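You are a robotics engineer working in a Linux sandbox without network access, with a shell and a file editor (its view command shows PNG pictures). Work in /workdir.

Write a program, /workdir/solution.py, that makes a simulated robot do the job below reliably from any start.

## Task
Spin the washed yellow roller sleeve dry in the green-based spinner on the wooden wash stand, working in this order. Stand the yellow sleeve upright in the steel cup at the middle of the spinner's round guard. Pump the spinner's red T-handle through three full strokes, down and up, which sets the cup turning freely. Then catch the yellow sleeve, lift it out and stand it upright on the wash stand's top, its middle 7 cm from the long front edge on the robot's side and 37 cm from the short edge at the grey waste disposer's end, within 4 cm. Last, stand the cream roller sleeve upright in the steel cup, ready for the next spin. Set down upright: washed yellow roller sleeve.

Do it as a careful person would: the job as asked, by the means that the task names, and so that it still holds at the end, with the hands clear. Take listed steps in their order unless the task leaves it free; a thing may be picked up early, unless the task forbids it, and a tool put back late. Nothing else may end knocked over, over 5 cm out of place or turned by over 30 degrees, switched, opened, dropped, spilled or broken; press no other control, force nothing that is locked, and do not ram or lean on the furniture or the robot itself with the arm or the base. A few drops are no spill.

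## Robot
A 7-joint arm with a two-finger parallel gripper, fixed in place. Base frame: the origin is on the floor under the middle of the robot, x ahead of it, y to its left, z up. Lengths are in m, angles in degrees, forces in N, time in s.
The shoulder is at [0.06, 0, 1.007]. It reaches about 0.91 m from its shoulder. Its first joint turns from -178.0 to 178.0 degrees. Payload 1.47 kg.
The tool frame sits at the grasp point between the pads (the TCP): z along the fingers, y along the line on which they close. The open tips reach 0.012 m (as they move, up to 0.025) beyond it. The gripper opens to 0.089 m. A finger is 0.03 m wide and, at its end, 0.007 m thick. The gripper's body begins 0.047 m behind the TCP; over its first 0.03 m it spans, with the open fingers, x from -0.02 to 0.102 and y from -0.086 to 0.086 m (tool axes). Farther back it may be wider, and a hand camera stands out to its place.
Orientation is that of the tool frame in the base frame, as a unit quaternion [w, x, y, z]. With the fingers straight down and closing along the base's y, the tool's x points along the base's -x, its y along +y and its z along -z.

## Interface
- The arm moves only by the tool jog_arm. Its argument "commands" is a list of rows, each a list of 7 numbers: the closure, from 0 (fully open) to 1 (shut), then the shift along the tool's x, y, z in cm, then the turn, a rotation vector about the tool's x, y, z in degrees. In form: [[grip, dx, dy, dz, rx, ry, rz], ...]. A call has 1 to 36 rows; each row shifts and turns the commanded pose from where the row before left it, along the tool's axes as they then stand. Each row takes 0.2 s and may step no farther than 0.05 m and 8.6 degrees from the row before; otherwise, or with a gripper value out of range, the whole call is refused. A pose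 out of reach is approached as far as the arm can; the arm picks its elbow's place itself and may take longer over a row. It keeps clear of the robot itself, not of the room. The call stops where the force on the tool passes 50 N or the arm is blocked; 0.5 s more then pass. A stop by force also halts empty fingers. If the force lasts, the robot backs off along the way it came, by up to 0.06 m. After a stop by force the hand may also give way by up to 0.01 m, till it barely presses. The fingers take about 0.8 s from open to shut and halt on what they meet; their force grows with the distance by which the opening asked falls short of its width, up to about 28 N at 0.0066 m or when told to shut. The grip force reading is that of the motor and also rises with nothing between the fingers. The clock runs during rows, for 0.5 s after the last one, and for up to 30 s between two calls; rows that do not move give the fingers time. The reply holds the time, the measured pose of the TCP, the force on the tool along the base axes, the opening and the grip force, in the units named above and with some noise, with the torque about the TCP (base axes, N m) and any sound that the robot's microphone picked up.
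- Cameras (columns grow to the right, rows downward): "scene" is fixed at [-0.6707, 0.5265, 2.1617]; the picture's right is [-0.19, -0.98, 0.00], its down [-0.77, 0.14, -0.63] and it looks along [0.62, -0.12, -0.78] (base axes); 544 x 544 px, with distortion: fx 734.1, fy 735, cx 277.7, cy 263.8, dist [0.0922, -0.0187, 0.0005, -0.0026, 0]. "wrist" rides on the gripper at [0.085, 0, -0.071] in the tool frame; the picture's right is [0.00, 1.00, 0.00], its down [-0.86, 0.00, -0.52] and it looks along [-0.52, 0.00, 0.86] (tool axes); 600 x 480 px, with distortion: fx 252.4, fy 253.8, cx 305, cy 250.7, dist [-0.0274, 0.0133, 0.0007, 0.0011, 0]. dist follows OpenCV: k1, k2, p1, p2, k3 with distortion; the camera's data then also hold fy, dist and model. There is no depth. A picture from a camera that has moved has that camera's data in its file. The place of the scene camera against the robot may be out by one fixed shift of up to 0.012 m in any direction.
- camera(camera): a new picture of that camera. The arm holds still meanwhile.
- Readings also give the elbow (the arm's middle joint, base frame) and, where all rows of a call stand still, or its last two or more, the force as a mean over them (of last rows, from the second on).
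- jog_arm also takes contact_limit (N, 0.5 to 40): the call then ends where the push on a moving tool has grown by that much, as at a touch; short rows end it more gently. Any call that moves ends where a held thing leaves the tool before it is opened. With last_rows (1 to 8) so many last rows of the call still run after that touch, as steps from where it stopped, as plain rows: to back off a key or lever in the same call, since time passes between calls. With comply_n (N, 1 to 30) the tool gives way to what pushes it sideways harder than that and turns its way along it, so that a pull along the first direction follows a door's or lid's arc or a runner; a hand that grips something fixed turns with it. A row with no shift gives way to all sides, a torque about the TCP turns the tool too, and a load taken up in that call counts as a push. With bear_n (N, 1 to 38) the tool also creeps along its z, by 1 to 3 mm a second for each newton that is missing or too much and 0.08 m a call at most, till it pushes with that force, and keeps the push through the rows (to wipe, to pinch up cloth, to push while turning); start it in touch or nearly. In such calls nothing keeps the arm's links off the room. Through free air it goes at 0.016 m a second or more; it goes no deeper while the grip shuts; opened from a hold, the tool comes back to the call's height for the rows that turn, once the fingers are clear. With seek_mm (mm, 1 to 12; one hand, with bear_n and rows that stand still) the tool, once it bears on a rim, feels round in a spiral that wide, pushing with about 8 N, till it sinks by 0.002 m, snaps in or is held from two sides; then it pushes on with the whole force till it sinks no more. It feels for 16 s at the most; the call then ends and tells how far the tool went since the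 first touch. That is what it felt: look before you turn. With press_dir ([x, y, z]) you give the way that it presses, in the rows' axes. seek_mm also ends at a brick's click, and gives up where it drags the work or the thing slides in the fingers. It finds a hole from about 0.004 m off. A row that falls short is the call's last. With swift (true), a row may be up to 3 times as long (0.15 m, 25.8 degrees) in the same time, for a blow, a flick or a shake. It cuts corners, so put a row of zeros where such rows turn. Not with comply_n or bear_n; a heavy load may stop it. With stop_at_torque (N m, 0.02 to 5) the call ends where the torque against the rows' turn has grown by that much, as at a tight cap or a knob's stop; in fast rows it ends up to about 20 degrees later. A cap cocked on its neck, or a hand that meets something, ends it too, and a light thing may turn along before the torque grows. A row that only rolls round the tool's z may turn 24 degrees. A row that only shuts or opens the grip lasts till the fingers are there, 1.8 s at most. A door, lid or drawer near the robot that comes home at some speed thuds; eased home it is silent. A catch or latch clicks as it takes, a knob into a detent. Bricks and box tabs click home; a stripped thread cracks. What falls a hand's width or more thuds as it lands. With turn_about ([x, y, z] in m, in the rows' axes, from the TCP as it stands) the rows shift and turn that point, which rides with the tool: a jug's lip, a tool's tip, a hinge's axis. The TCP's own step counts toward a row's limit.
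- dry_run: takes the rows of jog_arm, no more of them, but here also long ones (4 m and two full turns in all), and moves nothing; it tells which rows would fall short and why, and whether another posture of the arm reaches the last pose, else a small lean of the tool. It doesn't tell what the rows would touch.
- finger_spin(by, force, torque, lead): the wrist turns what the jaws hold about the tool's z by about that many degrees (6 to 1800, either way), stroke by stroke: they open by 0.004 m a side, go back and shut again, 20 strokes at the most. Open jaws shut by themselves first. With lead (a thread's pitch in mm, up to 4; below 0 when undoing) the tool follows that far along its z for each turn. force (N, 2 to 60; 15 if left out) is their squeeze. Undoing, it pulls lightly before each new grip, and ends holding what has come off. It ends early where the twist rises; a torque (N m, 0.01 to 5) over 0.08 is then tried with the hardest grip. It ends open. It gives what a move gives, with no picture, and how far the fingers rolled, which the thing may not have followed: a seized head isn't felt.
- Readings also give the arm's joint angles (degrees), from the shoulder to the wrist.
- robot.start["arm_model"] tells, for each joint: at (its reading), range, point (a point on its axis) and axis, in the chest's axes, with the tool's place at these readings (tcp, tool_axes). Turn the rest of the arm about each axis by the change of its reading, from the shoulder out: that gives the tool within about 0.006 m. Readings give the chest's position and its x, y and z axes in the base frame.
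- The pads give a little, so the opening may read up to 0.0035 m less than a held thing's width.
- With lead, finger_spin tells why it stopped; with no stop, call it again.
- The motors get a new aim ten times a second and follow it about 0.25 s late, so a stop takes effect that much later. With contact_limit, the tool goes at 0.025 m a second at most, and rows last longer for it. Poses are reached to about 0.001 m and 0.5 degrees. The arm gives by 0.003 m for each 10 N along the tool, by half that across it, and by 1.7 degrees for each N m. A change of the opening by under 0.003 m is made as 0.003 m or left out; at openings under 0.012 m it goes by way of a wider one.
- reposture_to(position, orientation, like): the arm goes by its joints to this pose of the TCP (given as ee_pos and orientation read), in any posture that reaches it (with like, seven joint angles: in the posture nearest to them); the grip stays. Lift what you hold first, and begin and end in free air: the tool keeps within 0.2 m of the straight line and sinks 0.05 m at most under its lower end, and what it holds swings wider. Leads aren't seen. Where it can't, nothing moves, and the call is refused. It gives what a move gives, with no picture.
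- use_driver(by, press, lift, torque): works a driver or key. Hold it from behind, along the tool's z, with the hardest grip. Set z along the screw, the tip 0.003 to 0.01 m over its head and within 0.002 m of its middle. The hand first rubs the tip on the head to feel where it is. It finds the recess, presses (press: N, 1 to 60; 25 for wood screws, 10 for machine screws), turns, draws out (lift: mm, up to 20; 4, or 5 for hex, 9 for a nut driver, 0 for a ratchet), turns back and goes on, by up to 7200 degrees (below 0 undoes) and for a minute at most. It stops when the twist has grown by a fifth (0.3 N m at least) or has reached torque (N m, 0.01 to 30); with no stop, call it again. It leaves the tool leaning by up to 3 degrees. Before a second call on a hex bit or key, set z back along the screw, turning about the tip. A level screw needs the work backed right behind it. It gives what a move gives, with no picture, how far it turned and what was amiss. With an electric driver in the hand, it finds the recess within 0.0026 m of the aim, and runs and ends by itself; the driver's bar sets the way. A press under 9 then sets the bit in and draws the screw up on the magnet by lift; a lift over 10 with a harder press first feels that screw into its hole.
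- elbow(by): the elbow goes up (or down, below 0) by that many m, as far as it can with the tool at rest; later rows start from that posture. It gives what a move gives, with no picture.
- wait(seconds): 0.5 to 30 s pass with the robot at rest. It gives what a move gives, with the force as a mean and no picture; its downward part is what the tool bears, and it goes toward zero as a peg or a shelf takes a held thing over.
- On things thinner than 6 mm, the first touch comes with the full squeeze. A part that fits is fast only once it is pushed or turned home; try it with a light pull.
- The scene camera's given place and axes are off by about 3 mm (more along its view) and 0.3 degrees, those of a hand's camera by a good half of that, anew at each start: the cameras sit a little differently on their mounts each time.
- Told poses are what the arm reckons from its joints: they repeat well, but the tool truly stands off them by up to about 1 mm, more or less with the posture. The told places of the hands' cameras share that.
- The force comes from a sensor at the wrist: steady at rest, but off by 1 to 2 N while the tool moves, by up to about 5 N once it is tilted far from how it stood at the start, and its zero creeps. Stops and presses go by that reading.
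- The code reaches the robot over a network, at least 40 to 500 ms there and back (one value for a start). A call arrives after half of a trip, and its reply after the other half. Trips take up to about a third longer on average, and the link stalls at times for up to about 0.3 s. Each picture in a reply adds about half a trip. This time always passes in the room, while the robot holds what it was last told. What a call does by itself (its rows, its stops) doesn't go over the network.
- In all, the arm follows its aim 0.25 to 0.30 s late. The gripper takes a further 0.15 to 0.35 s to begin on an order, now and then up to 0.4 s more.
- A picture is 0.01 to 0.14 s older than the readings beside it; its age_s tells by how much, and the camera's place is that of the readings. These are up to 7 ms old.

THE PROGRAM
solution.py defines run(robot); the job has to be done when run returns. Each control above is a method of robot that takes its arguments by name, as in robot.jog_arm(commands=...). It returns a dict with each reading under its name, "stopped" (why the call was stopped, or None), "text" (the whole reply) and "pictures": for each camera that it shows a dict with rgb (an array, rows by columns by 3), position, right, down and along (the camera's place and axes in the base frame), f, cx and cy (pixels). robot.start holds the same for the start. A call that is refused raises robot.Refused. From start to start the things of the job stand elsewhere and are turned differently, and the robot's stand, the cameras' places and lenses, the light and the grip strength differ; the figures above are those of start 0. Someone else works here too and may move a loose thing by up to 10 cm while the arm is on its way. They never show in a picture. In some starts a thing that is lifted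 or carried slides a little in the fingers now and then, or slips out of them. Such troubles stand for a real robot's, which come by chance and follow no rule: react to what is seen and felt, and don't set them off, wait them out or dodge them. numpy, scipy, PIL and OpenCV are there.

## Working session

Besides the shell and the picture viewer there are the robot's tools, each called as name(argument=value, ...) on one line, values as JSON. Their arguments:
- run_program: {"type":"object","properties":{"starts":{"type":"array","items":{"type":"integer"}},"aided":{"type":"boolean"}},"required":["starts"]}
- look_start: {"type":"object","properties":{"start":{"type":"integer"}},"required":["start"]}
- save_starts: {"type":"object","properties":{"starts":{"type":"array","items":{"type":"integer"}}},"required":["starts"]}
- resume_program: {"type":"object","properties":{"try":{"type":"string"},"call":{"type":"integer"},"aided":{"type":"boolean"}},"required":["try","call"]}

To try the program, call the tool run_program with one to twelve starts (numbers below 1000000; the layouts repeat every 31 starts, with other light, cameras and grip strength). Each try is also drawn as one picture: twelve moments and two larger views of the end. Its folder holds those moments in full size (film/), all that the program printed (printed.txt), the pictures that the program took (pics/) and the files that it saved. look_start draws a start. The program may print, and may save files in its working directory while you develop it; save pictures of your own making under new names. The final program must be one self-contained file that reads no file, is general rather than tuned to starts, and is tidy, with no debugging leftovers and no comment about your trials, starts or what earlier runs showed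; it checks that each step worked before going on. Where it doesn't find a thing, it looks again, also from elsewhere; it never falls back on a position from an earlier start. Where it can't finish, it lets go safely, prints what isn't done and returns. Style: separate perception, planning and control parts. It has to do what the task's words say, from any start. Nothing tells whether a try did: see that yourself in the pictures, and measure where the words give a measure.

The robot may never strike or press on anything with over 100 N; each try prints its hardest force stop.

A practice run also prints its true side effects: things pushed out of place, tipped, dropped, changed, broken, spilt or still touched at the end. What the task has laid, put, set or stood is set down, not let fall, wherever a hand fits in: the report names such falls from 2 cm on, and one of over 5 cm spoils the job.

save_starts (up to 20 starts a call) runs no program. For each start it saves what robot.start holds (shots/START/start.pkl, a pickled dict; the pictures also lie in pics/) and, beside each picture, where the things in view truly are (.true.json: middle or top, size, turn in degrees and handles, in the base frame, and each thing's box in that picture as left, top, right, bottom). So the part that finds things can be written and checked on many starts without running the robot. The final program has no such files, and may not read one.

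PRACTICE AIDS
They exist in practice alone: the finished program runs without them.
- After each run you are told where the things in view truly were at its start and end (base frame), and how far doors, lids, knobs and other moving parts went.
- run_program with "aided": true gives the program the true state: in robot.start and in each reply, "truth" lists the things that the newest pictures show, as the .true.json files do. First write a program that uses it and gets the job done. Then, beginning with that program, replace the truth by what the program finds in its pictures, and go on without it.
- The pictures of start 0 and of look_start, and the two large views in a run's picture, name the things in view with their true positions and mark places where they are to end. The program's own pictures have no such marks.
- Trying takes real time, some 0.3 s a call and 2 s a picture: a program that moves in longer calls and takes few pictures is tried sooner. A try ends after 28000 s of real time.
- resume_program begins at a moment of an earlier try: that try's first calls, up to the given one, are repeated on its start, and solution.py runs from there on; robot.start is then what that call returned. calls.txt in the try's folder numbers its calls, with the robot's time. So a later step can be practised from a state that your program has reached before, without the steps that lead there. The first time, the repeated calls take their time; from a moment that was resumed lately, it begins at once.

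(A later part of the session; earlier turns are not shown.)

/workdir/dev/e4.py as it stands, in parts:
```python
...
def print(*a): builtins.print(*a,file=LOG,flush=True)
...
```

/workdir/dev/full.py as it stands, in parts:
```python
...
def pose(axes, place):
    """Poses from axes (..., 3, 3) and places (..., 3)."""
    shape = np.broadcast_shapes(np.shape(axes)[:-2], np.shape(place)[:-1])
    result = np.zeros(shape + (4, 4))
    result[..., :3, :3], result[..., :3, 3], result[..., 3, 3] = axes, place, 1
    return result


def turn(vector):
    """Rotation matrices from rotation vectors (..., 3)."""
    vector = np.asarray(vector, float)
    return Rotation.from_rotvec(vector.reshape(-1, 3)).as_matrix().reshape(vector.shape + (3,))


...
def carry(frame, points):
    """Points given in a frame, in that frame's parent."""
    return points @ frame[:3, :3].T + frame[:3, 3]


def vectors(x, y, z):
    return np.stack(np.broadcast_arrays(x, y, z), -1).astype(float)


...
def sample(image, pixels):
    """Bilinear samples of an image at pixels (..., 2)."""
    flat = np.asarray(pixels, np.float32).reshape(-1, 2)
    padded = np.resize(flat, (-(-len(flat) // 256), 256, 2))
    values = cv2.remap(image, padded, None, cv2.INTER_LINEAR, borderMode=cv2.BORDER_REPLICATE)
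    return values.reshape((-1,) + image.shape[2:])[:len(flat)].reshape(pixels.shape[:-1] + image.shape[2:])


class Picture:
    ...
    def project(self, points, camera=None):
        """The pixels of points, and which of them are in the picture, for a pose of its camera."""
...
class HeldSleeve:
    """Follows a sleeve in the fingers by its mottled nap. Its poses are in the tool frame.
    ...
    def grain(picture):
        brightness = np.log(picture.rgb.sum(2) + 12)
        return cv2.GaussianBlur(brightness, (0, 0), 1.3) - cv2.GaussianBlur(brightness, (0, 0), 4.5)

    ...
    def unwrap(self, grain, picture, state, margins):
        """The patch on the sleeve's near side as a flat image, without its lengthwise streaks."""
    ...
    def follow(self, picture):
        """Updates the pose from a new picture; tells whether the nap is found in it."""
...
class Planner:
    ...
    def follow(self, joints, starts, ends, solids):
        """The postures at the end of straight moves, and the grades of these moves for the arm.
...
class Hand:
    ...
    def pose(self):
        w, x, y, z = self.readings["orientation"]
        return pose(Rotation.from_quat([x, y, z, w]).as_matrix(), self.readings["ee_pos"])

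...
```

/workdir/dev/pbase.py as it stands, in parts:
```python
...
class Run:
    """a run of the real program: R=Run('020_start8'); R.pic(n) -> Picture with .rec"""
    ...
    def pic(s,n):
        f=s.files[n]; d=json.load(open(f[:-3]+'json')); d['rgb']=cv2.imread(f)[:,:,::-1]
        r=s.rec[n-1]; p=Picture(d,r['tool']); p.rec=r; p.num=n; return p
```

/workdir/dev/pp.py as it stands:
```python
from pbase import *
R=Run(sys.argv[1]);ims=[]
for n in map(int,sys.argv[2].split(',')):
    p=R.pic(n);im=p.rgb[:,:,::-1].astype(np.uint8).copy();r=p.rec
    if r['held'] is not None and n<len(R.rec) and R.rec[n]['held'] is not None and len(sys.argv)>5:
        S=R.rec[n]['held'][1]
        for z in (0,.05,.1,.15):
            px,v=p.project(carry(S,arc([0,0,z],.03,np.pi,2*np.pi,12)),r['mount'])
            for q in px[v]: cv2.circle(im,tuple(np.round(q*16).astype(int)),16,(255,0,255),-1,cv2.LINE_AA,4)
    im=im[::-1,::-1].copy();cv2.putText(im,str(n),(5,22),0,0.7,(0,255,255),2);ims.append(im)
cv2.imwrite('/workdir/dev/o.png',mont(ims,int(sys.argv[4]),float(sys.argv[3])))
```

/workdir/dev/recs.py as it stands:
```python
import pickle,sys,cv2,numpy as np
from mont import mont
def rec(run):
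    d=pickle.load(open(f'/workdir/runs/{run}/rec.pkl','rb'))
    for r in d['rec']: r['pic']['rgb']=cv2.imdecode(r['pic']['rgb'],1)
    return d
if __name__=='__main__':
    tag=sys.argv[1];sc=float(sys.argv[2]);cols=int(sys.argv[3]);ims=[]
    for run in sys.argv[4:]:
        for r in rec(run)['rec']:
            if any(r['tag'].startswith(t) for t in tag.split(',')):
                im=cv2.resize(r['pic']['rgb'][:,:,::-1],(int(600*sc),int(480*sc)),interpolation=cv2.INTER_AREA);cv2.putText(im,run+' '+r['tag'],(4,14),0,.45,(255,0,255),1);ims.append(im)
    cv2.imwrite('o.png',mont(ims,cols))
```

View /workdir/dev/o.png

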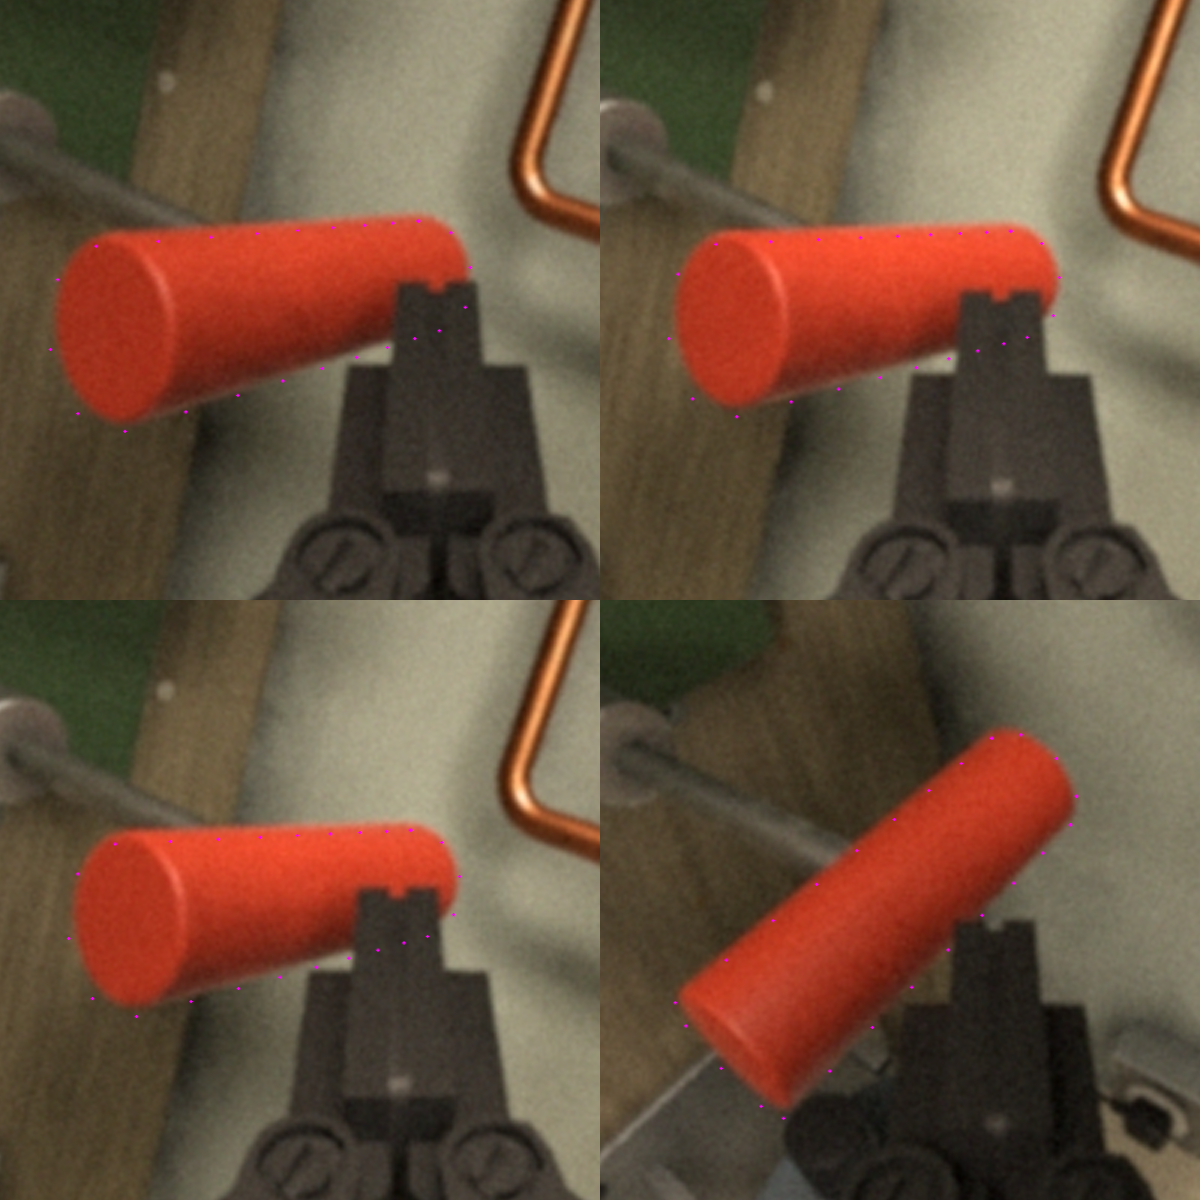

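```bash
cd /workdir; grep -n -B14 -A30 "grip Setback" runs/026_start144/log.txt | cut -c1-200; sed -n '70,85p' runs/026_start144/calls.txt | cut -c1-260; ls runs/026_start144
```

```text
79- 144.0 c69    > look_over
80- 144.0 c69      > view arr(7, 3) [0.3500, 0.6000]
81- 144.0 c69        = plan [1, 1.0000, 1.3449] vias [0] (0.4s)
82- 147.6 c71      = search_sleeve yellow pic23 True [1.0000] [-0.2486 -0.0199  0.952 ] (0.0s)
83- 147.6 c71      = search_sleeve cream pic23 True [0.9176] [-0.2731 -0.1594  0.9   ] (0.0s)
84- 147.6 c71  > put yellow [ 0.03 -0.13  0.9 ]
85- 147.6 c71    = plan [1, 0.9616, 8.2137] vias [0, 0] (1.2s)
86- 147.6 c71    > transfer yellow []
87- 155.2 c72      > grip yellow P[-0.2192 -0.0993  1.1788]
88- 155.2 c73            fit_sleeve yellow pic24 shift [-0.0019  0.0052] share 0.91
89- 155.2 c73        = sight_sleeve yellow [-0.2505 -0.0148  0.952 ] base [0.665  0.1098 0.952 ] (0.1s)
90- 158.4 c75            fit_sleeve yellow pic25 shift [ 0.0008 -0.0036] share 1.00
91- 158.4 c75        = sight_sleeve yellow [-0.2496 -0.0184  0.952 ] base [0.6614 0.1089 0.952 ] (0.1s)
92- 163.5 c77        > release P[-0.2192 -0.0993  1.1788]
93: 168.3 c79      ! grip Setback('the fingers missed the yellow sleeve')
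94- 168.3 c79    ! transfer Setback('the fingers missed the yellow sleeve')
95- 168.3 c79    > look_over
96- 168.3 c79      > view arr(7, 3) [0.3500, 0.6000]
97- 168.3 c79        = plan [1, 1.0000, 2.2343] vias [0] (0.5s)
98- 172.1 c81      = search_sleeve yellow pic26 True [0.8983] [-0.2478 -0.0202  0.952 ] (0.0s)
99- 172.1 c81      = search_sleeve cream pic26 True [0.8706] [-0.272  -0.1606  0.9   ] (0.0s)
100- 172.1 c81    = plan [1, 0.9963, 7.7384] vias [0, 0] (1.1s)
101- 172.1 c81    > transfer yellow []
102- 177.8 c82      > grip yellow P[-0.2216 -0.0978  1.182 ]
103- 177.8 c83            fit_sleeve yellow pic27 shift [-0.0022  0.0026] share 0.91
104- 177.8 c83        = sight_sleeve yellow [-0.25   -0.0176  0.952 ] base [0.6622 0.1093 0.952 ] (0.1s)
105- 181.0 c85            fit_sleeve yellow pic28 shift [ 0.0006 -0.0005] share 0.95
106- 181.0 c85        = sight_sleeve yellow [-0.2493 -0.0181  0.952 ] base [0.6617 0.1086 0.952 ] (0.1s)
107- 188.2 c90        = follow pic30 ncc 0.36 slide -0.9 tilt -2.4 dfoot -6.4 gap 0.0400 sq 3.9 (0.9s)
108- 191.5 c92        = follow pic31 ncc 0.32 slide -0.9 tilt -2.4 dfoot -6.4 gap 0.0397 sq 3.6 (1.0s)
109- 191.5 c92      = bring aim [-0.2493 -0.0181  0.982 ] foot [-0.2498 -0.0188  0.9822] lean -0.2 heater 68 (2.0s)
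110- 195.3 c94        = follow pic32 ncc 0.36 slide -1.9 tilt -4.4 dfoot -12.2 gap 0.0397 sq 3.7 (0.9s)
111- 195.3 c94      = bring aim [-0.2493 -0.0181  1.038 ] foot [-0.2476 -0.0225  1.0369] lean -1.8 heater 22 (1.0s)
112- 198.7 c96        = follow pic33 ncc 0.32 slide -1.9 tilt -4.4 dfoot -12.2 gap 0.0397 sq 3.6 (1.0s)
113- 198.7 c96      = bring aim [-0.2397 -0.0444  1.0625] foot [-0.2398 -0.0449  1.0626] lean -0.4 heater 40 (1.1s)
114- 202.9 c98        = follow pic34 ncc 0.30 slide -1.9 tilt -4.4 dfoot -12.2 gap 0.0397 sq 4.0 (1.0s)
115- 202.9 c98      = bring aim [-0.171  -0.1419  1.0625] foot [-0.1709 -0.1422  1.0625] lean -0.2 heater 93 (1.1s)
116- 206.8 c100       = follow pic35 ncc 0.30 slide -1.9 tilt -4.4 dfoot -12.2 gap 0.0397 sq 3.4 (1.0s)
117- 206.8 c100     = bring aim [-0.171  -0.1419  1.154 ] foot [-0.1707 -0.142   1.1534] lean -0.2 heater 59 (1.0s)
118- 212.3 c102       = follow pic36 ncc 0.28 slide -1.9 tilt -4.4 dfoot -12.2 gap 0.0397 sq 4.0 (0.9s)
119- 212.3 c102     = bring aim [ 0.03 -0.13  0.96] foot [ 0.0294 -0.1303  0.96  ] lean -0.0 heater 183 (1.0s)
120- 212.3 c102     > set_down P[ 0.03 -0.13  0.9 ]
121- 215.8 c104         = follow pic37 ncc 0.26 slide -1.9 tilt -4.4 dfoot -12.2 gap 0.0397 sq 3.6 (1.0s)
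122- 215.8 c104       = bring aim [ 0.03 -0.13  0.92] foot [ 0.0302 -0.13    0.9202] lean -0.0 heater 206 (1.0s)
123- 215.8 c104       > lower 0.9000
70 147.6 s jog_arm
71 148.0 s camera
72 155.2 s jog_arm
73 155.6 s camera
74 158.4 s jog_arm
75 158.9 s camera
76 160.5 s jog_arm
77 163.5 s jog_arm
78 165.8 s jog_arm
79 168.3 s jog_arm
80 172.1 s jog_arm
81 172.5 s camera
82 177.8 s jog_arm
83 178.2 s camera
84 181.0 s jog_arm
85 181.3 s camera
calls.txt
film
film.png
log.txt
pics
printed.txt
rec.pkl
solution.py
```

```bash
cd /workdir; grep -E 'transfer|put|bring|follow|jog|lower|feel' runs/026_start152/log.txt | cut -c1-170 | sed -n '1,140p'
```

```text
  18.6 c8   > put yellow [-0.25  -0.02   0.952]
  18.6 c8     > transfer yellow []
  33.5 c17        = follow pic8 ncc 0.69 slide -1.8 tilt 1.2 dfoot 2.4 gap 0.0427 sq 4.9 (0.9s)
  33.5 c17      = bring aim [ 0.0407 -0.1595  0.93  ] foot [ 0.0395 -0.1575  0.9265] lean 0.9 heater 224 (0.9s)
  38.1 c19        = follow pic9 ncc 0.65 slide -19.1 tilt 4.3 dfoot 8.4 gap 0.0403 sq 3.6 (0.9s)
  40.9 c21        = follow pic10 ncc 0.63 slide -18.8 tilt 4.7 dfoot 9.1 gap 0.0403 sq 3.4 (1.0s)
  40.9 c21      = bring aim [ 0.0407 -0.1595  1.154 ] foot [ 0.0409 -0.1605  1.1545] lean 0.1 heater 105 (2.0s)
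  46.0 c23        = follow pic11 ncc 0.64 slide -19.0 tilt 4.3 dfoot 8.3 gap 0.0403 sq 3.0 (0.9s)
  46.0 c23      = bring aim [-0.2435 -0.1501  1.154 ] foot [-0.2431 -0.1491  1.1546] lean -0.2 heater 33 (1.0s)
  50.1 c25        = follow pic12 ncc 0.66 slide -19.0 tilt 4.3 dfoot 8.1 gap 0.0403 sq 3.1 (0.9s)
  50.1 c25      = bring aim [-0.2521 -0.1094  1.0625] foot [-0.2536 -0.1105  1.0629] lean -0.1 heater 57 (0.9s)
  53.2 c27        = follow pic13 ncc 0.63 slide -19.2 tilt 3.8 dfoot 7.1 gap 0.0403 sq 2.8 (0.8s)
  53.2 c27      = bring aim [-0.2423 -0.0485  1.0625] foot [-0.2409 -0.0504  1.0622] lean -0.7 heater 17 (0.8s)
  56.1 c29        = follow pic14 ncc 0.61 slide -19.0 tilt 4.2 dfoot 7.8 gap 0.0403 sq 3.1 (0.8s)
  56.1 c29      = bring aim [-0.25  -0.02   1.038] foot [-0.2494 -0.0185  1.0385] lean 3.4 heater 14 (0.8s)
  56.1 c29        > feel_for_cup P[-0.25  -0.02   0.952]
  58.8 c31            = follow pic15 ncc 0.63 slide -19.0 tilt 4.3 dfoot 8.1 gap 0.0403 sq 3.1 (0.8s)
  58.8 c31          = bring aim [-0.25  -0.02   1.029] foot [-0.2507 -0.0201  1.0289] lean 3.4 heater 18 (0.8s)
  61.0 c33            jog 8 stop: row 5: touch F [-0.6 -0.4  0.8] z 1.2402 []
  63.8 c35          = follow pic16 ncc 0.63 slide -19.0 tilt 4.3 dfoot 8.2 gap 0.0399 sq 3.3 (0.7s)
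  66.0 c37            = follow pic17 ncc 0.63 slide -18.8 tilt 4.6 dfoot 8.5 gap 0.0399 sq 3.6 (0.7s)
  66.0 c37          = bring aim [-0.249  -0.0239  1.029 ] foot [-0.2501 -0.0237  1.0297] lean 2.4 heater 15 (0.8s)
  68.3 c39            jog 8 stop: row 5: touch F [-0.3 -0.4  0.3] z 1.2401 []
  71.1 c41          = follow pic18 ncc 0.65 slide -18.9 tilt 4.5 dfoot 8.7 gap 0.0399 sq 2.9 (0.7s)
  73.8 c43            = follow pic19 ncc 0.64 slide -19.1 tilt 4.3 dfoot 8.5 gap 0.0399 sq 2.9 (0.8s)
  73.8 c43          = bring aim [-0.251  -0.0161  1.029 ] foot [-0.2501 -0.0165  1.029 ] lean 3.8 heater 17 (0.9s)
  76.1 c45            jog 8 stop: row 5: touch F [-0.2 -0.2  0.6] z 1.2404 []
  79.0 c47          = follow pic20 ncc 0.65 slide -19.2 tilt 4.1 dfoot 8.1 gap 0.0399 sq 3.3 (0.8s)
  81.2 c49            = follow pic21 ncc 0.65 slide -19.1 tilt 4.3 dfoot 8.8 gap 0.0399 sq 3.1 (0.8s)
  81.2 c49          = bring aim [-0.25  -0.02   1.029] foot [-0.2507 -0.0195  1.0291] lean 3.8 heater 20 (0.8s)
  83.5 c51            jog 8 stop: row 5: touch F [-0.5 -0.1 -0.2] z 1.2403 []
  86.4 c53          = follow pic22 ncc 0.65 slide -18.9 tilt 4.4 dfoot 8.5 gap 0.0399 sq 2.9 (0.8s)
  89.2 c55            = follow pic23 ncc 0.66 slide -19.0 tilt 4.3 dfoot 8.3 gap 0.0399 sq 2.7 (0.7s)
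  89.2 c55          = bring aim [-0.249  -0.0239  1.029 ] foot [-0.2496 -0.0238  1.0288] lean 2.0 heater 15 (0.8s)
  91.4 c57            jog 8 stop: row 5: touch F [-0.3 -0.3  0.7] z 1.24 []
  94.3 c59          = follow pic24 ncc 0.67 slide -18.7 tilt 4.7 dfoot 8.9 gap 0.0399 sq 2.9 (0.8s)
  97.1 c61            = follow pic25 ncc 0.64 slide -18.9 tilt 4.4 dfoot 8.3 gap 0.0399 sq 3.4 (0.8s)
  97.1 c61          = bring aim [-0.251  -0.0161  1.029 ] foot [-0.2501 -0.0174  1.0287] lean 3.7 heater 17 (0.9s)
  99.4 c63            jog 8 stop: row 5: touch F [-0.4 -0.2  0.6] z 1.2404 []
 102.2 c65          = follow pic26 ncc 0.64 slide -19.0 tilt 4.3 dfoot 8.4 gap 0.0399 sq 2.9 (0.9s)
 105.0 c67            = follow pic27 ncc 0.63 slide -19.1 tilt 4.1 dfoot 7.9 gap 0.0399 sq 3.2 (0.8s)
 105.0 c67          = bring aim [-0.2479 -0.0277  1.029 ] foot [-0.2483 -0.0277  1.0289] lean 0.9 heater 13 (0.9s)
 107.4 c69            jog 8 stop: row 5: touch F [-0.6  0.1  0.8] z 1.24 []
 110.2 c71          = follow pic28 ncc 0.66 slide -19.0 tilt 4.4 dfoot 8.6 gap 0.0399 sq 2.9 (0.9s)
 113.0 c73            = follow pic29 ncc 0.65 slide -19.0 tilt 4.4 dfoot 8.6 gap 0.0399 sq 2.8 (0.9s)
 113.0 c73          = bring aim [-0.2521 -0.0123  1.029 ] foot [-0.2518 -0.0128  1.0288] lean 3.7 heater 13 (0.9s)
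 115.4 c75            jog 8 stop: row 5: touch F [-0.6  0.2  0.6] z 1.2399 []
 118.3 c77          = follow pic30 ncc 0.65 slide -18.9 tilt 4.7 dfoot 9.8 gap 0.0399 sq 2.8 (0.9s)
 121.1 c79            = follow pic31 ncc 0.64 slide -18.9 tilt 4.7 dfoot 9.5 gap 0.0399 sq 3.5 (0.9s)
 121.1 c79          = bring aim [-0.2558 -0.0216  1.029 ] foot [-0.2567 -0.0217  1.0294] lean 4.1 heater 22 (1.0s)
 123.6 c81            jog 8 stop: row 4: touch F [-0.6 -0.6  1. ] z 1.2402 []
 126.3 c83          = follow pic32 ncc 0.69 slide -20.2 tilt 2.5 dfoot 5.4 gap 0.0392 sq 3.0 (1.0s)
 129.1 c85            = follow pic33 ncc 0.66 slide -19.7 tilt 3.2 dfoot 6.7 gap 0.0392 sq 3.6 (1.0s)
 129.1 c85          = bring aim [-0.2442 -0.0184  1.029 ] foot [-0.2443 -0.0168  1.0297] lean 2.8 heater 15 (1.0s)
 131.6 c87            jog 8 stop: row 5: touch F [-0.3 -0.4  0.9] z 1.2402 []
 134.6 c89          = follow pic34 ncc 0.66 slide -19.6 tilt 3.3 dfoot 6.6 gap 0.0392 sq 3.1 (1.0s)
 137.5 c91            = follow pic35 ncc 0.68 slide -19.6 tilt 3.0 dfoot 6.0 gap 0.0392 sq 3.5 (1.0s)
 137.5 c91          = bring aim [-0.2547 -0.0254  1.029 ] foot [-0.255  -0.0271  1.0293] lean 0.6 heater 14 (1.0s)
 140.1 c93            jog 8 stop: row 6: touch F [-0.7 -0.2  1.3] z 1.2397 []
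 143.1 c95          = follow pic36 ncc 0.67 slide -19.7 tilt 2.9 dfoot 5.8 gap 0.0392 sq 4.1 (1.0s)
 146.0 c97            = follow pic37 ncc 0.66 slide -19.7 tilt 3.0 dfoot 5.9 gap 0.0392 sq 3.5 (1.0s)
 146.0 c97          = bring aim [-0.2432 -0.0223  1.029 ] foot [-0.2441 -0.0224  1.0291] lean 2.0 heater 17 (1.0s)
 148.4 c99            jog 8 stop: row 5: touch F [-0.9 -0.1  1. ] z 1.24 []
 151.4 c101         = follow pic38 ncc 0.65 slide -19.5 tilt 3.2 dfoot 6.1 gap 0.0392 sq 3.4 (1.0s)
 154.4 c103           = follow pic39 ncc 0.66 slide -19.6 tilt 2.9 dfoot 5.8 gap 0.0392 sq 2.9 (1.1s)
 154.4 c103         = bring aim [-0.2568 -0.0177  1.029 ] foot [-0.2576 -0.0182  1.029 ] lean 1.9 heater 13 (1.1s)
 157.0 c105           jog 8 stop:  F [-0.7 -0.3 -0.2] z 1.2284 []
 159.3 c105       > lower 0.9520
 159.3 c106           jog 18 stop: row 16: touch F [-0.6 -0.4  0.9] z 1.1704 []
 163.2 c106       = lower True foot [-0.2574 -0.017   0.9541] (0.0s)
 186.2 c115       jog 9 stop:  F [-4.1  0.8 22.3] z 1.1018 []
 188.7 c116       jog 5 stop:  F [-6.   1.3 26.4] z 1.084 ['heard: thud']
 190.5 c117       jog 2 stop:  F [-6.2  1.4 27.4] z 1.081 []
 195.1 c121       jog 11 stop:  F [-5.   1.6 29.1] z 1.0813 ['heard: thud']
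 201.4 c125       jog 11 stop:  F [-5.7  1.1 30.3] z 1.0808 ['heard: thud']
 214.8 c131 > put yellow [ 0.03 -0.13  0.9 ]
 214.8 c131   > transfer yellow [P[-0.0576 -0.2428  1.2356]]
 229.4 c138         jog 4 stop: row 4: the held thing left the tool F [-0.3 -0.1  0.3] z 1.1468 []
 236.1 c142       = follow pic48 ncc 0.79 slide 0.1 tilt 0.5 dfoot 1.3 gap 0.0395 sq 3.5 (0.8s)
 236.1 c142     = bring aim [-0.2463 -0.022   0.982 ] foot [-0.2463 -0.0207  0.9812] lean 0.5 heater 67 (0.8s)
 239.2 c144       = follow pic49 ncc 0.80 slide 0.1 tilt 0.2 dfoot 0.4 gap 0.0395 sq 3.8 (0.9s)
 239.2 c144     = bring aim [-0.2463 -0.022   1.038 ] foot [-0.2457 -0.0224  1.0385] lean 0.2 heater 22 (0.9s)
 242.2 c146       = follow pic50 ncc 0.80 slide 0.1 tilt 0.4 dfoot 0.9 gap 0.0395 sq 3.4 (0.9s)
 242.2 c146     = bring aim [-0.2386 -0.0526  1.0625] foot [-0.2397 -0.0529  1.0618] lean 0.4 heater 44 (0.9s)
 245.6 c148       = follow pic51 ncc 0.78 slide 0.2 tilt 0.6 dfoot 1.5 gap 0.0395 sq 3.7 (0.9s)
 245.6 c148     = bring aim [-0.1914 -0.1223  1.0625] foot [-0.1915 -0.121   1.0634] lean 0.6 heater 82 (0.9s)
 248.9 c150       = follow pic52 ncc 0.79 slide 0.2 tilt 0.5 dfoot 1.2 gap 0.0395 sq 3.2 (1.0s)
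 248.9 c150     = bring aim [-0.1914 -0.1223  1.154 ] foot [-0.1908 -0.1224  1.1534] lean 0.5 heater 40 (1.0s)
 253.6 c152       = follow pic53 ncc 0.76 slide 0.1 tilt 0.3 dfoot 0.6 gap 0.0395 sq 3.3 (0.9s)
 253.6 c152     = bring aim [ 0.03  -0.13   1.154] foot [ 0.0301 -0.1305  1.1539] lean -0.2 heater 84 (0.9s)
 258.2 c154         = follow pic54 ncc 0.75 slide 0.3 tilt 0.8 dfoot 1.8 gap 0.0395 sq 3.2 (1.1s)
 258.2 c154       = bring aim [ 0.03 -0.13  0.92] foot [ 0.0288 -0.1296  0.9201] lean 0.3 heater 204 (1.1s)
 258.2 c154       > lower 0.9000
 258.2 c155           jog 10 stop: row 9: touch F [-0.2 -0.3  0.4] z 1.0953 []
 262.0 c155       = lower True foot [ 0.0296 -0.1301  0.9002] (0.0s)
 271.1 c159 > put cream [-0.25  -0.02   0.952]
 271.1 c159   > transfer cream [P[-0.1456 -0.2629  1.2026]]
 291.7 c169       = follow pic59 ncc 0.93 slide 0.0 tilt -0.1 dfoot -0.2 gap 0.0413 sq 5.2 (0.8s)
 291.7 c169     = bring aim [-0.1    -0.1737  0.93  ] foot [-0.0997 -0.1741  0.9284] lean -0.1 heater 200 (0.8s)
 295.4 c171       = follow pic60 ncc 0.92 slide 0.1 tilt 0.1 dfoot 0.4 gap 0.0403 sq 5.5 (0.9s)
 295.4 c171     = bring aim [-0.1    -0.1737  1.0625] foot [-0.0994 -0.1723  1.0628] lean 0.1 heater 111 (0.9s)
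 299.6 c173       = follow pic61 ncc 0.88 slide 0.0 tilt -0.0 dfoot -0.1 gap 0.0403 sq 5.2 (1.0s)
 299.6 c173     = bring aim [-0.2303 -0.1521  1.0625] foot [-0.2302 -0.1526  1.0622] lean -0.3 heater 103 (1.0s)
 303.3 c175       = follow pic62 ncc 0.87 slide -0.0 tilt -0.1 dfoot -0.2 gap 0.0403 sq 5.1 (1.0s)
 303.3 c175     = bring aim [-0.2489 -0.0487  1.0625] foot [-0.2487 -0.0493  1.0621] lean -0.3 heater 41 (1.0s)
 306.4 c177       = follow pic63 ncc 0.88 slide -0.0 tilt -0.1 dfoot -0.0 gap 0.0403 sq 5.5 (0.9s)
 306.4 c177     = bring aim [-0.25  -0.02   1.038] foot [-0.2499 -0.0198  1.0378] lean -0.3 heater 19 (1.0s)
 306.4 c177       > feel_for_cup P[-0.25  -0.02   0.952]
 309.2 c179           = follow pic64 ncc 0.88 slide 0.0 tilt -0.1 dfoot -0.1 gap 0.0403 sq 5.2 (1.0s)
 309.2 c179         = bring aim [-0.25  -0.02   1.029] foot [-0.25   -0.0203  1.029 ] lean -0.3 heater 25 (1.0s)
 311.7 c181           jog 8 stop:  F [-0.6 -0.3 -0.4] z 1.2095 []
 314.0 c181       > lower 0.9520
 314.0 c182           jog 18 stop: row 17: touch F [-0.6  0.   0.5] z 1.149 []
 318.1 c182       = lower True foot [-0.25   -0.0194  0.9522] (0.0s)
 326.3 c186 > put yellow [ 0.03 -0.13  0.9 ]
```

```bash
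cd /workdir/dev; export OMP_NUM_THREADS=1 OPENBLAS_NUM_THREADS=1; sed -n '48,80p' ../runs/026_start144/log.txt | cut -c1-170; python pp.py 026_start144 24,25,28,29,30,34 0.8 3 d; cat ../runs/026_start144/printed.txt
```

```text
  76.4 c39            jog 8 stop: row 6: touch F [0.1 0.3 0.6] z 1.2171 []
  79.9 c41          = follow pic17 ncc 0.27 slide 1.0 tilt 2.0 dfoot 4.7 gap 0.0403 sq 2.9 (0.8s)
  83.1 c43            = follow pic18 ncc 0.27 slide 1.0 tilt 2.0 dfoot 4.7 gap 0.0403 sq 3.1 (0.8s)
  83.1 c43          = bring aim [-0.2514 -0.0163  1.029 ] foot [-0.2516 -0.0163  1.0287] lean 0.1 heater 17 (0.8s)
  85.8 c45            jog 8 stop:  F [ 0.   0.3 -0.3] z 1.208 []
  88.3 c45        > lower 0.9520
  88.3 c46            jog 18 stop: row 16: touch F [-0.1  0.3  0.6] z 1.1488 []
  92.5 c46        = lower True foot [-0.2511 -0.017   0.9534] (0.0s)
  92.5 c46      > release P[-0.2086 -0.1314  1.2026]
  97.9 c48    > look_over
  97.9 c48      > view arr(7, 3) [0.3500, 0.6000]
  97.9 c48        = plan [1, 1.0000, 2.5852] vias [0] (0.4s)
 104.2 c50      = search_sleeve yellow pic19 True [0.9661] [-0.248  -0.0215  0.952 ] (0.0s)
 104.2 c50      = search_sleeve cream pic19 True [0.9059] [-0.2725 -0.1596  0.9   ] (0.0s)
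 104.2 c50  > pump
 104.2 c50    = plan [1, 0.9710, 3.9705] vias [0] (0.6s)
 114.5 c53    > stroke 1.1630 0.0800
 114.5 c54        jog 9 stop:  F [-7.2  2.2 22.5] z 1.1043 []
 117.3 c55        jog 5 stop:  F [-10.7   3.5  27.9] z 1.0842 ['heard: thud']
 119.3 c56        jog 2 stop:  F [-11.9   3.7  31. ] z 1.0828 []
 120.6 c57        jog 2 stop:  F [-13.4   4.2  35.4] z 1.0827 []
 124.0 c59      = handle_is_up pic20 True [[0.0001], 24, 20] (0.0s)
 124.0 c59    = stroke [0.1083, 0.0803] (0.1s)
 125.9 c60    > stroke 1.1630 0.1083
 125.9 c61        jog 11 stop:  F [-12.2   3.1  32. ] z 1.0828 ['heard: thud']
 131.3 c63      = handle_is_up pic21 True [[-0.0005], 24, 19] (0.0s)
 131.3 c63    = stroke [0.1093, 0.0802] (0.1s)
 133.3 c64    > stroke 1.1630 0.1093
 133.3 c65        jog 11 stop:  F [-10.    2.2  32. ] z 1.0826 ['heard: thud']
 138.6 c67      = handle_is_up pic22 True [[-0.0003], 24, 19] (0.0s)
 138.6 c67    = stroke [0.1103, 0.0802] (0.1s)
 144.0 c69    > look_over
 144.0 c69      > view arr(7, 3) [0.3500, 0.6000]
Trying again: the fingers missed the yellow sleeve.
Done: the yellow sleeve is spun and stands on the wash stand, the cream one stands in the cup.
```

View /workdir/dev/o.png

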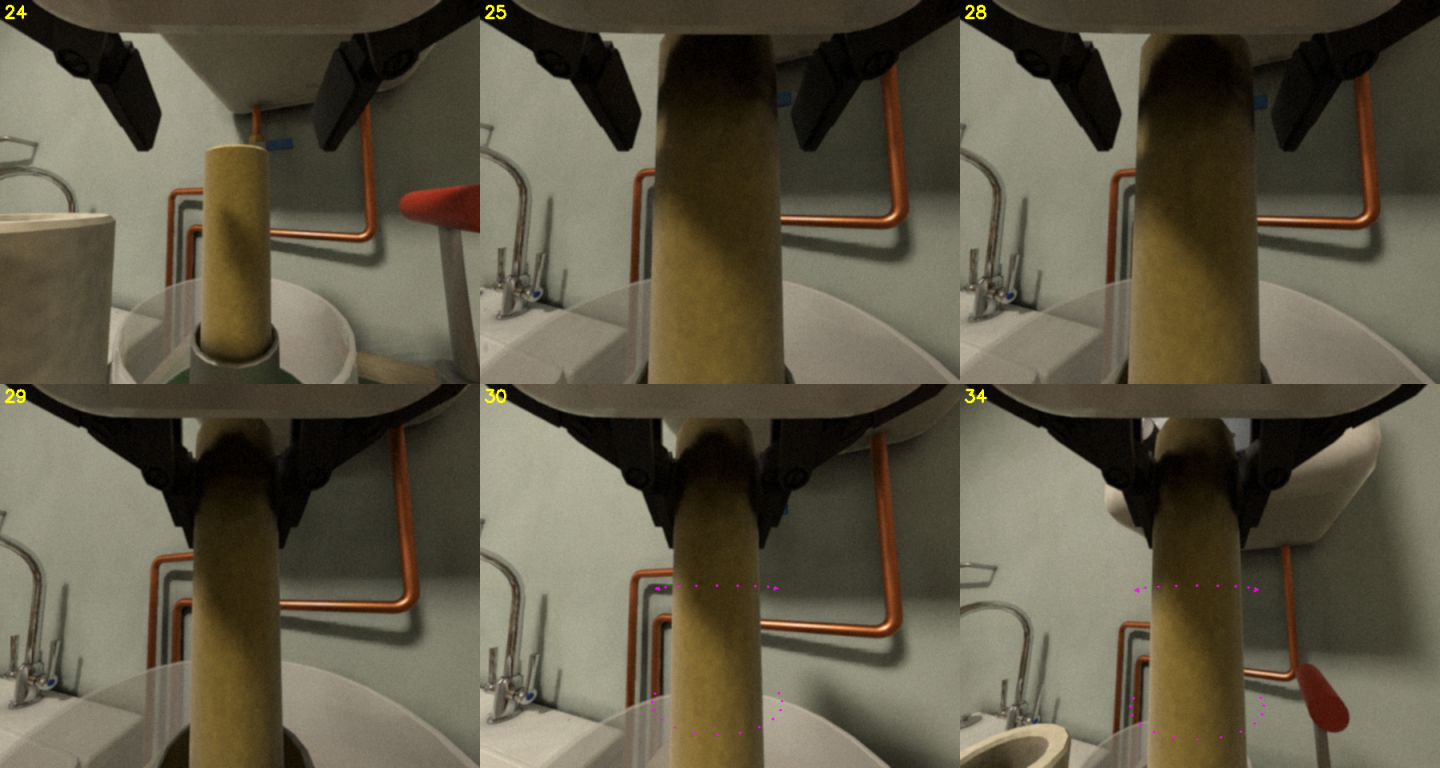

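```bash
cd /workdir/dev; cat ttrack.py; grep -E 'follow|search_sleeve yellow|lower' ../runs/026_start144/log.txt | cut -c1-150 | head -60
```

```text
from pbase import *
R=Run(sys.argv[1]);ref=int(sys.argv[2]);r=R.rec[ref]
h=HeldSleeve(R.pic(ref),r['mount'],r['held'][0])
for n in map(int,sys.argv[3].split(',')):
    t=time.time();o=h.follow(R.pic(n));t=time.time()-t
    print(n,round(h.info[0],2),'foot',(np.linalg.inv(h.gripped)@h.pose)[:3,3]*1e3,'%.2f'%t,h.info[1]*[57.3,1e3,1e3,1])
   9.2 c3   = search_sleeve yellow pic1 True [0.8000] [-0.0169 -0.1504  0.9   ] (0.2s)
  26.6 c10    = search_sleeve yellow pic4 True [0.9647] [-0.0173 -0.1524  0.9   ] (0.0s)
  42.2 c19        = follow pic8 ncc 0.38 slide 0.5 tilt 1.2 dfoot 2.8 gap 0.0403 sq 3.3 (0.8s)
  45.6 c21        = follow pic9 ncc 0.39 slide 0.7 tilt 1.7 dfoot 3.6 gap 0.0403 sq 3.7 (1.0s)
  49.5 c23        = follow pic10 ncc 0.35 slide 1.0 tilt 2.0 dfoot 4.7 gap 0.0403 sq 3.4 (0.9s)
  54.2 c25        = follow pic11 ncc 0.31 slide 1.0 tilt 2.0 dfoot 4.7 gap 0.0403 sq 3.2 (1.0s)
  58.3 c27        = follow pic12 ncc 0.30 slide 1.0 tilt 2.0 dfoot 4.7 gap 0.0403 sq 3.8 (0.8s)
  61.7 c29        = follow pic13 ncc 0.31 slide 1.0 tilt 2.0 dfoot 4.7 gap 0.0403 sq 3.6 (0.8s)
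  64.8 c31            = follow pic14 ncc 0.29 slide 1.0 tilt 2.0 dfoot 4.7 gap 0.0403 sq 3.4 (0.8s)
  71.0 c35          = follow pic15 ncc 0.31 slide 1.0 tilt 2.0 dfoot 4.7 gap 0.0403 sq 3.7 (0.7s)
  73.7 c37            = follow pic16 ncc 0.27 slide 1.0 tilt 2.0 dfoot 4.7 gap 0.0403 sq 3.6 (0.7s)
  79.9 c41          = follow pic17 ncc 0.27 slide 1.0 tilt 2.0 dfoot 4.7 gap 0.0403 sq 2.9 (0.8s)
  83.1 c43            = follow pic18 ncc 0.27 slide 1.0 tilt 2.0 dfoot 4.7 gap 0.0403 sq 3.1 (0.8s)
  88.3 c45        > lower 0.9520
  92.5 c46        = lower True foot [-0.2511 -0.017   0.9534] (0.0s)
 104.2 c50      = search_sleeve yellow pic19 True [0.9661] [-0.248  -0.0215  0.952 ] (0.0s)
 147.6 c71      = search_sleeve yellow pic23 True [1.0000] [-0.2486 -0.0199  0.952 ] (0.0s)
 172.1 c81      = search_sleeve yellow pic26 True [0.8983] [-0.2478 -0.0202  0.952 ] (0.0s)
 188.2 c90        = follow pic30 ncc 0.36 slide -0.9 tilt -2.4 dfoot -6.4 gap 0.0400 sq 3.9 (0.9s)
 191.5 c92        = follow pic31 ncc 0.32 slide -0.9 tilt -2.4 dfoot -6.4 gap 0.0397 sq 3.6 (1.0s)
 195.3 c94        = follow pic32 ncc 0.36 slide -1.9 tilt -4.4 dfoot -12.2 gap 0.0397 sq 3.7 (0.9s)
 198.7 c96        = follow pic33 ncc 0.32 slide -1.9 tilt -4.4 dfoot -12.2 gap 0.0397 sq 3.6 (1.0s)
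 202.9 c98        = follow pic34 ncc 0.30 slide -1.9 tilt -4.4 dfoot -12.2 gap 0.0397 sq 4.0 (1.0s)
 206.8 c100       = follow pic35 ncc 0.30 slide -1.9 tilt -4.4 dfoot -12.2 gap 0.0397 sq 3.4 (1.0s)
 212.3 c102       = follow pic36 ncc 0.28 slide -1.9 tilt -4.4 dfoot -12.2 gap 0.0397 sq 4.0 (0.9s)
 215.8 c104         = follow pic37 ncc 0.26 slide -1.9 tilt -4.4 dfoot -12.2 gap 0.0397 sq 3.6 (1.0s)
 215.8 c104       > lower 0.9000
 220.1 c105       = lower True foot [ 0.0294 -0.13    0.8998] (0.0s)
 230.6 c109     = search_sleeve yellow pic38 True [0.9647] [ 0.0281 -0.124   0.9   ] (0.0s)
 248.3 c118       = follow pic42 ncc 0.62 slide 0.0 tilt 0.1 dfoot -0.0 gap 0.0400 sq 3.2 (0.8s)
 252.5 c120       = follow pic43 ncc 0.61 slide -0.1 tilt -0.2 dfoot -0.5 gap 0.0400 sq 2.9 (0.9s)
 257.6 c122       = follow pic44 ncc 0.56 slide 0.1 tilt 0.5 dfoot 1.5 gap 0.0397 sq 2.8 (0.8s)
 261.4 c124       = follow pic45 ncc 0.55 slide -0.3 tilt -0.3 dfoot -0.4 gap 0.0400 sq 3.3 (1.0s)
 265.0 c126       = follow pic46 ncc 0.54 slide -0.2 tilt -0.4 dfoot -0.9 gap 0.0397 sq 3.7 (0.8s)
 268.3 c128           = follow pic47 ncc 0.56 slide -0.4 tilt -0.8 dfoot -2.0 gap 0.0397 sq 3.2 (1.0s)
 273.7 c130       > lower 0.9520
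 278.2 c131       = lower True foot [-0.2496 -0.02    0.9514] (0.0s)
 289.7 c135     = search_sleeve yellow pic48 True [0.9059] [ 0.0277 -0.1231  0.9   ] (0.0s)
```

```bash
cd /workdir/dev; export OMP_NUM_THREADS=1 OPENBLAS_NUM_THREADS=1; cat > u1.py <<'E'
from pbase import *
R=Run(sys.argv[1]);ref=int(sys.argv[2]);r=R.rec[ref]
h=HeldSleeve(R.pic(ref),r['mount'],r['held'][0])
lo,hi=map(float,sys.argv[4].split(','))
ims=[]
for n in [ref]+list(map(int,sys.argv[3].split(','))):
    p=R.pic(n)
    b=np.log(p.rgb.sum(2)+12);g=cv2.GaussianBlur(b,(0,0),lo)-cv2.GaussianBlur(b,(0,0),hi)
    around,along=np.arange(-.032,.032,.0004),np.arange(.2,.04,-.0004)
    pts=vectors(.72*.03*np.sin(around/.03),-.03*np.cos(around/.03),along[:,None])
    px,ins=p.project(carry(h.gripped,pts),h.mount)
    a=sample(g,px)*ins;a=a-cv2.blur(a,(1,41))
    ims.append(np.vstack([cv2.cvtColor(np.clip(128+a*6000,0,255).astype(np.uint8),cv2.COLOR_GRAY2BGR),(np.clip(sample(p.rgb,px)*1.5,0,255)*ins[...,None])[:,:,::-1].astype(np.uint8)]))
print(h.patch_height, px[::50,80])
cv2.imwrite('o.png',np.hstack(ims))
E
python u1.py 026_start144 29 30,31,32,33,34,35,36,37 1.8,6
```

```text
0.14560000000000006 [[ 303.918  384.069]
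 [ 303.617  323.908]
 [ 303.334  259.656]
 [ 303.08   191.491]
 [ 302.863  119.806]
 [ 302.687   44.529]
 [ 302.543  -36.374]
 [ 302.395 -129.814]]
```

View /workdir/dev/o.png

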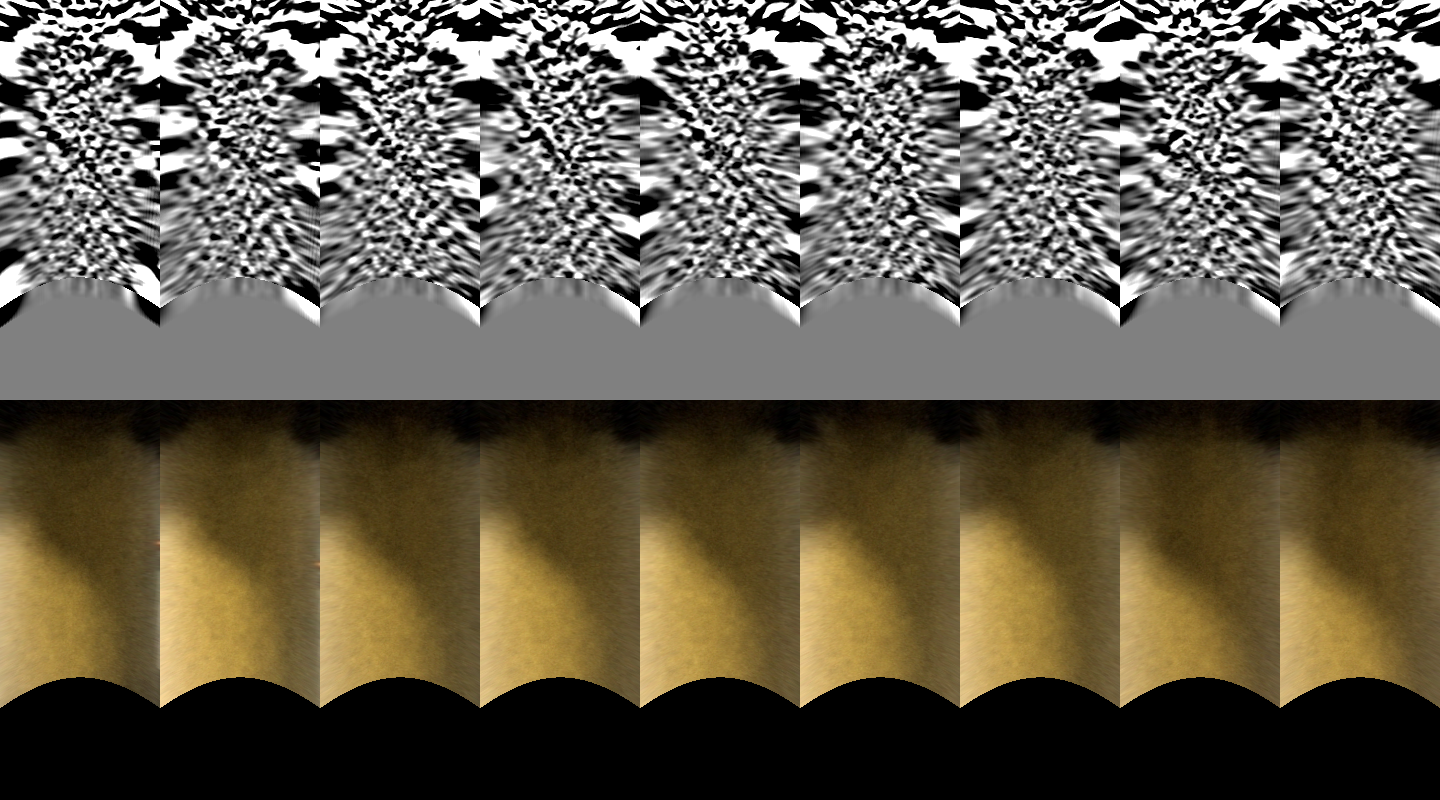

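```bash
cd /workdir/dev; export OMP_NUM_THREADS=1 OPENBLAS_NUM_THREADS=1; cat > u2.py <<'E'
from pbase import *
class H5(HeldSleeve):
    roll=0
    def moved(self, tilt, shift, slide):
        top=pose(np.eye(3),[0,0,self.patch_height+.05])
        return top0(self,self.roll)@pose(turn([tilt,0,0]),[0,shift,self.patch_height+slide])@pose(np.eye(3),[0,0,-self.patch_height])
def top0(s,roll):
    z=s.patch_height+.05
    return s.gripped@pose(turn([0,roll,0]),[0,0,z])@pose(np.eye(3),[0,0,-z])
R=Run(sys.argv[1]);ref=int(sys.argv[2]);r=R.rec[ref]
h=H5(R.pic(ref),r['mount'],r['held'][0])
for n in map(int,sys.argv[3].split(',')):
    h.roll=0;p=R.pic(n);h.follow(p);st=h.info[1];g=h.grain(p);out=[]
    for roll in np.radians(np.arange(-4,4.1,1)):
        h.roll=roll
        m=cv2.matchTemplate(h.unwrap(g,p,st,(.013,.003)),h.pattern,cv2.TM_CCORR_NORMED)
        out.append(m.max())
    print(n,np.array(out),st*[57.3,1e3,1e3,1])
E
python u2.py 026_start152 7 8,9,10,15,20,31,32,39; python pp.py 026_start152 7,8,9,15,32,39 0.8 3 d
```

```text
8 [0.303 0.416 0.555 0.669 0.684 0.589 0.455 0.338 0.248] [ 1.158 -0.592 -1.768  0.78 ]
9 [0.197 0.317 0.433 0.582 0.644 0.528 0.388 0.27  0.197] [  4.347  -2.689 -19.052   0.78 ]
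10 [0.186 0.331 0.437 0.563 0.624 0.532 0.402 0.28  0.193] [  4.672  -2.874 -18.836   0.78 ]
15 [0.187 0.307 0.411 0.563 0.627 0.533 0.381 0.261 0.206] [  4.335  -3.038 -18.95    0.78 ]
20 [0.163 0.322 0.456 0.581 0.646 0.533 0.384 0.273 0.199] [  4.122  -2.441 -19.16    0.791]
31 [0.177 0.32  0.447 0.595 0.642 0.532 0.379 0.271 0.196] [  4.681  -2.445 -18.886   0.804]
32 [0.181 0.297 0.447 0.608 0.684 0.556 0.398 0.278 0.212] [  2.462  -0.917 -20.151   0.791]
39 [0.12  0.253 0.427 0.573 0.657 0.556 0.416 0.288 0.211] [  2.945  -1.765 -19.642   0.79 ]
```

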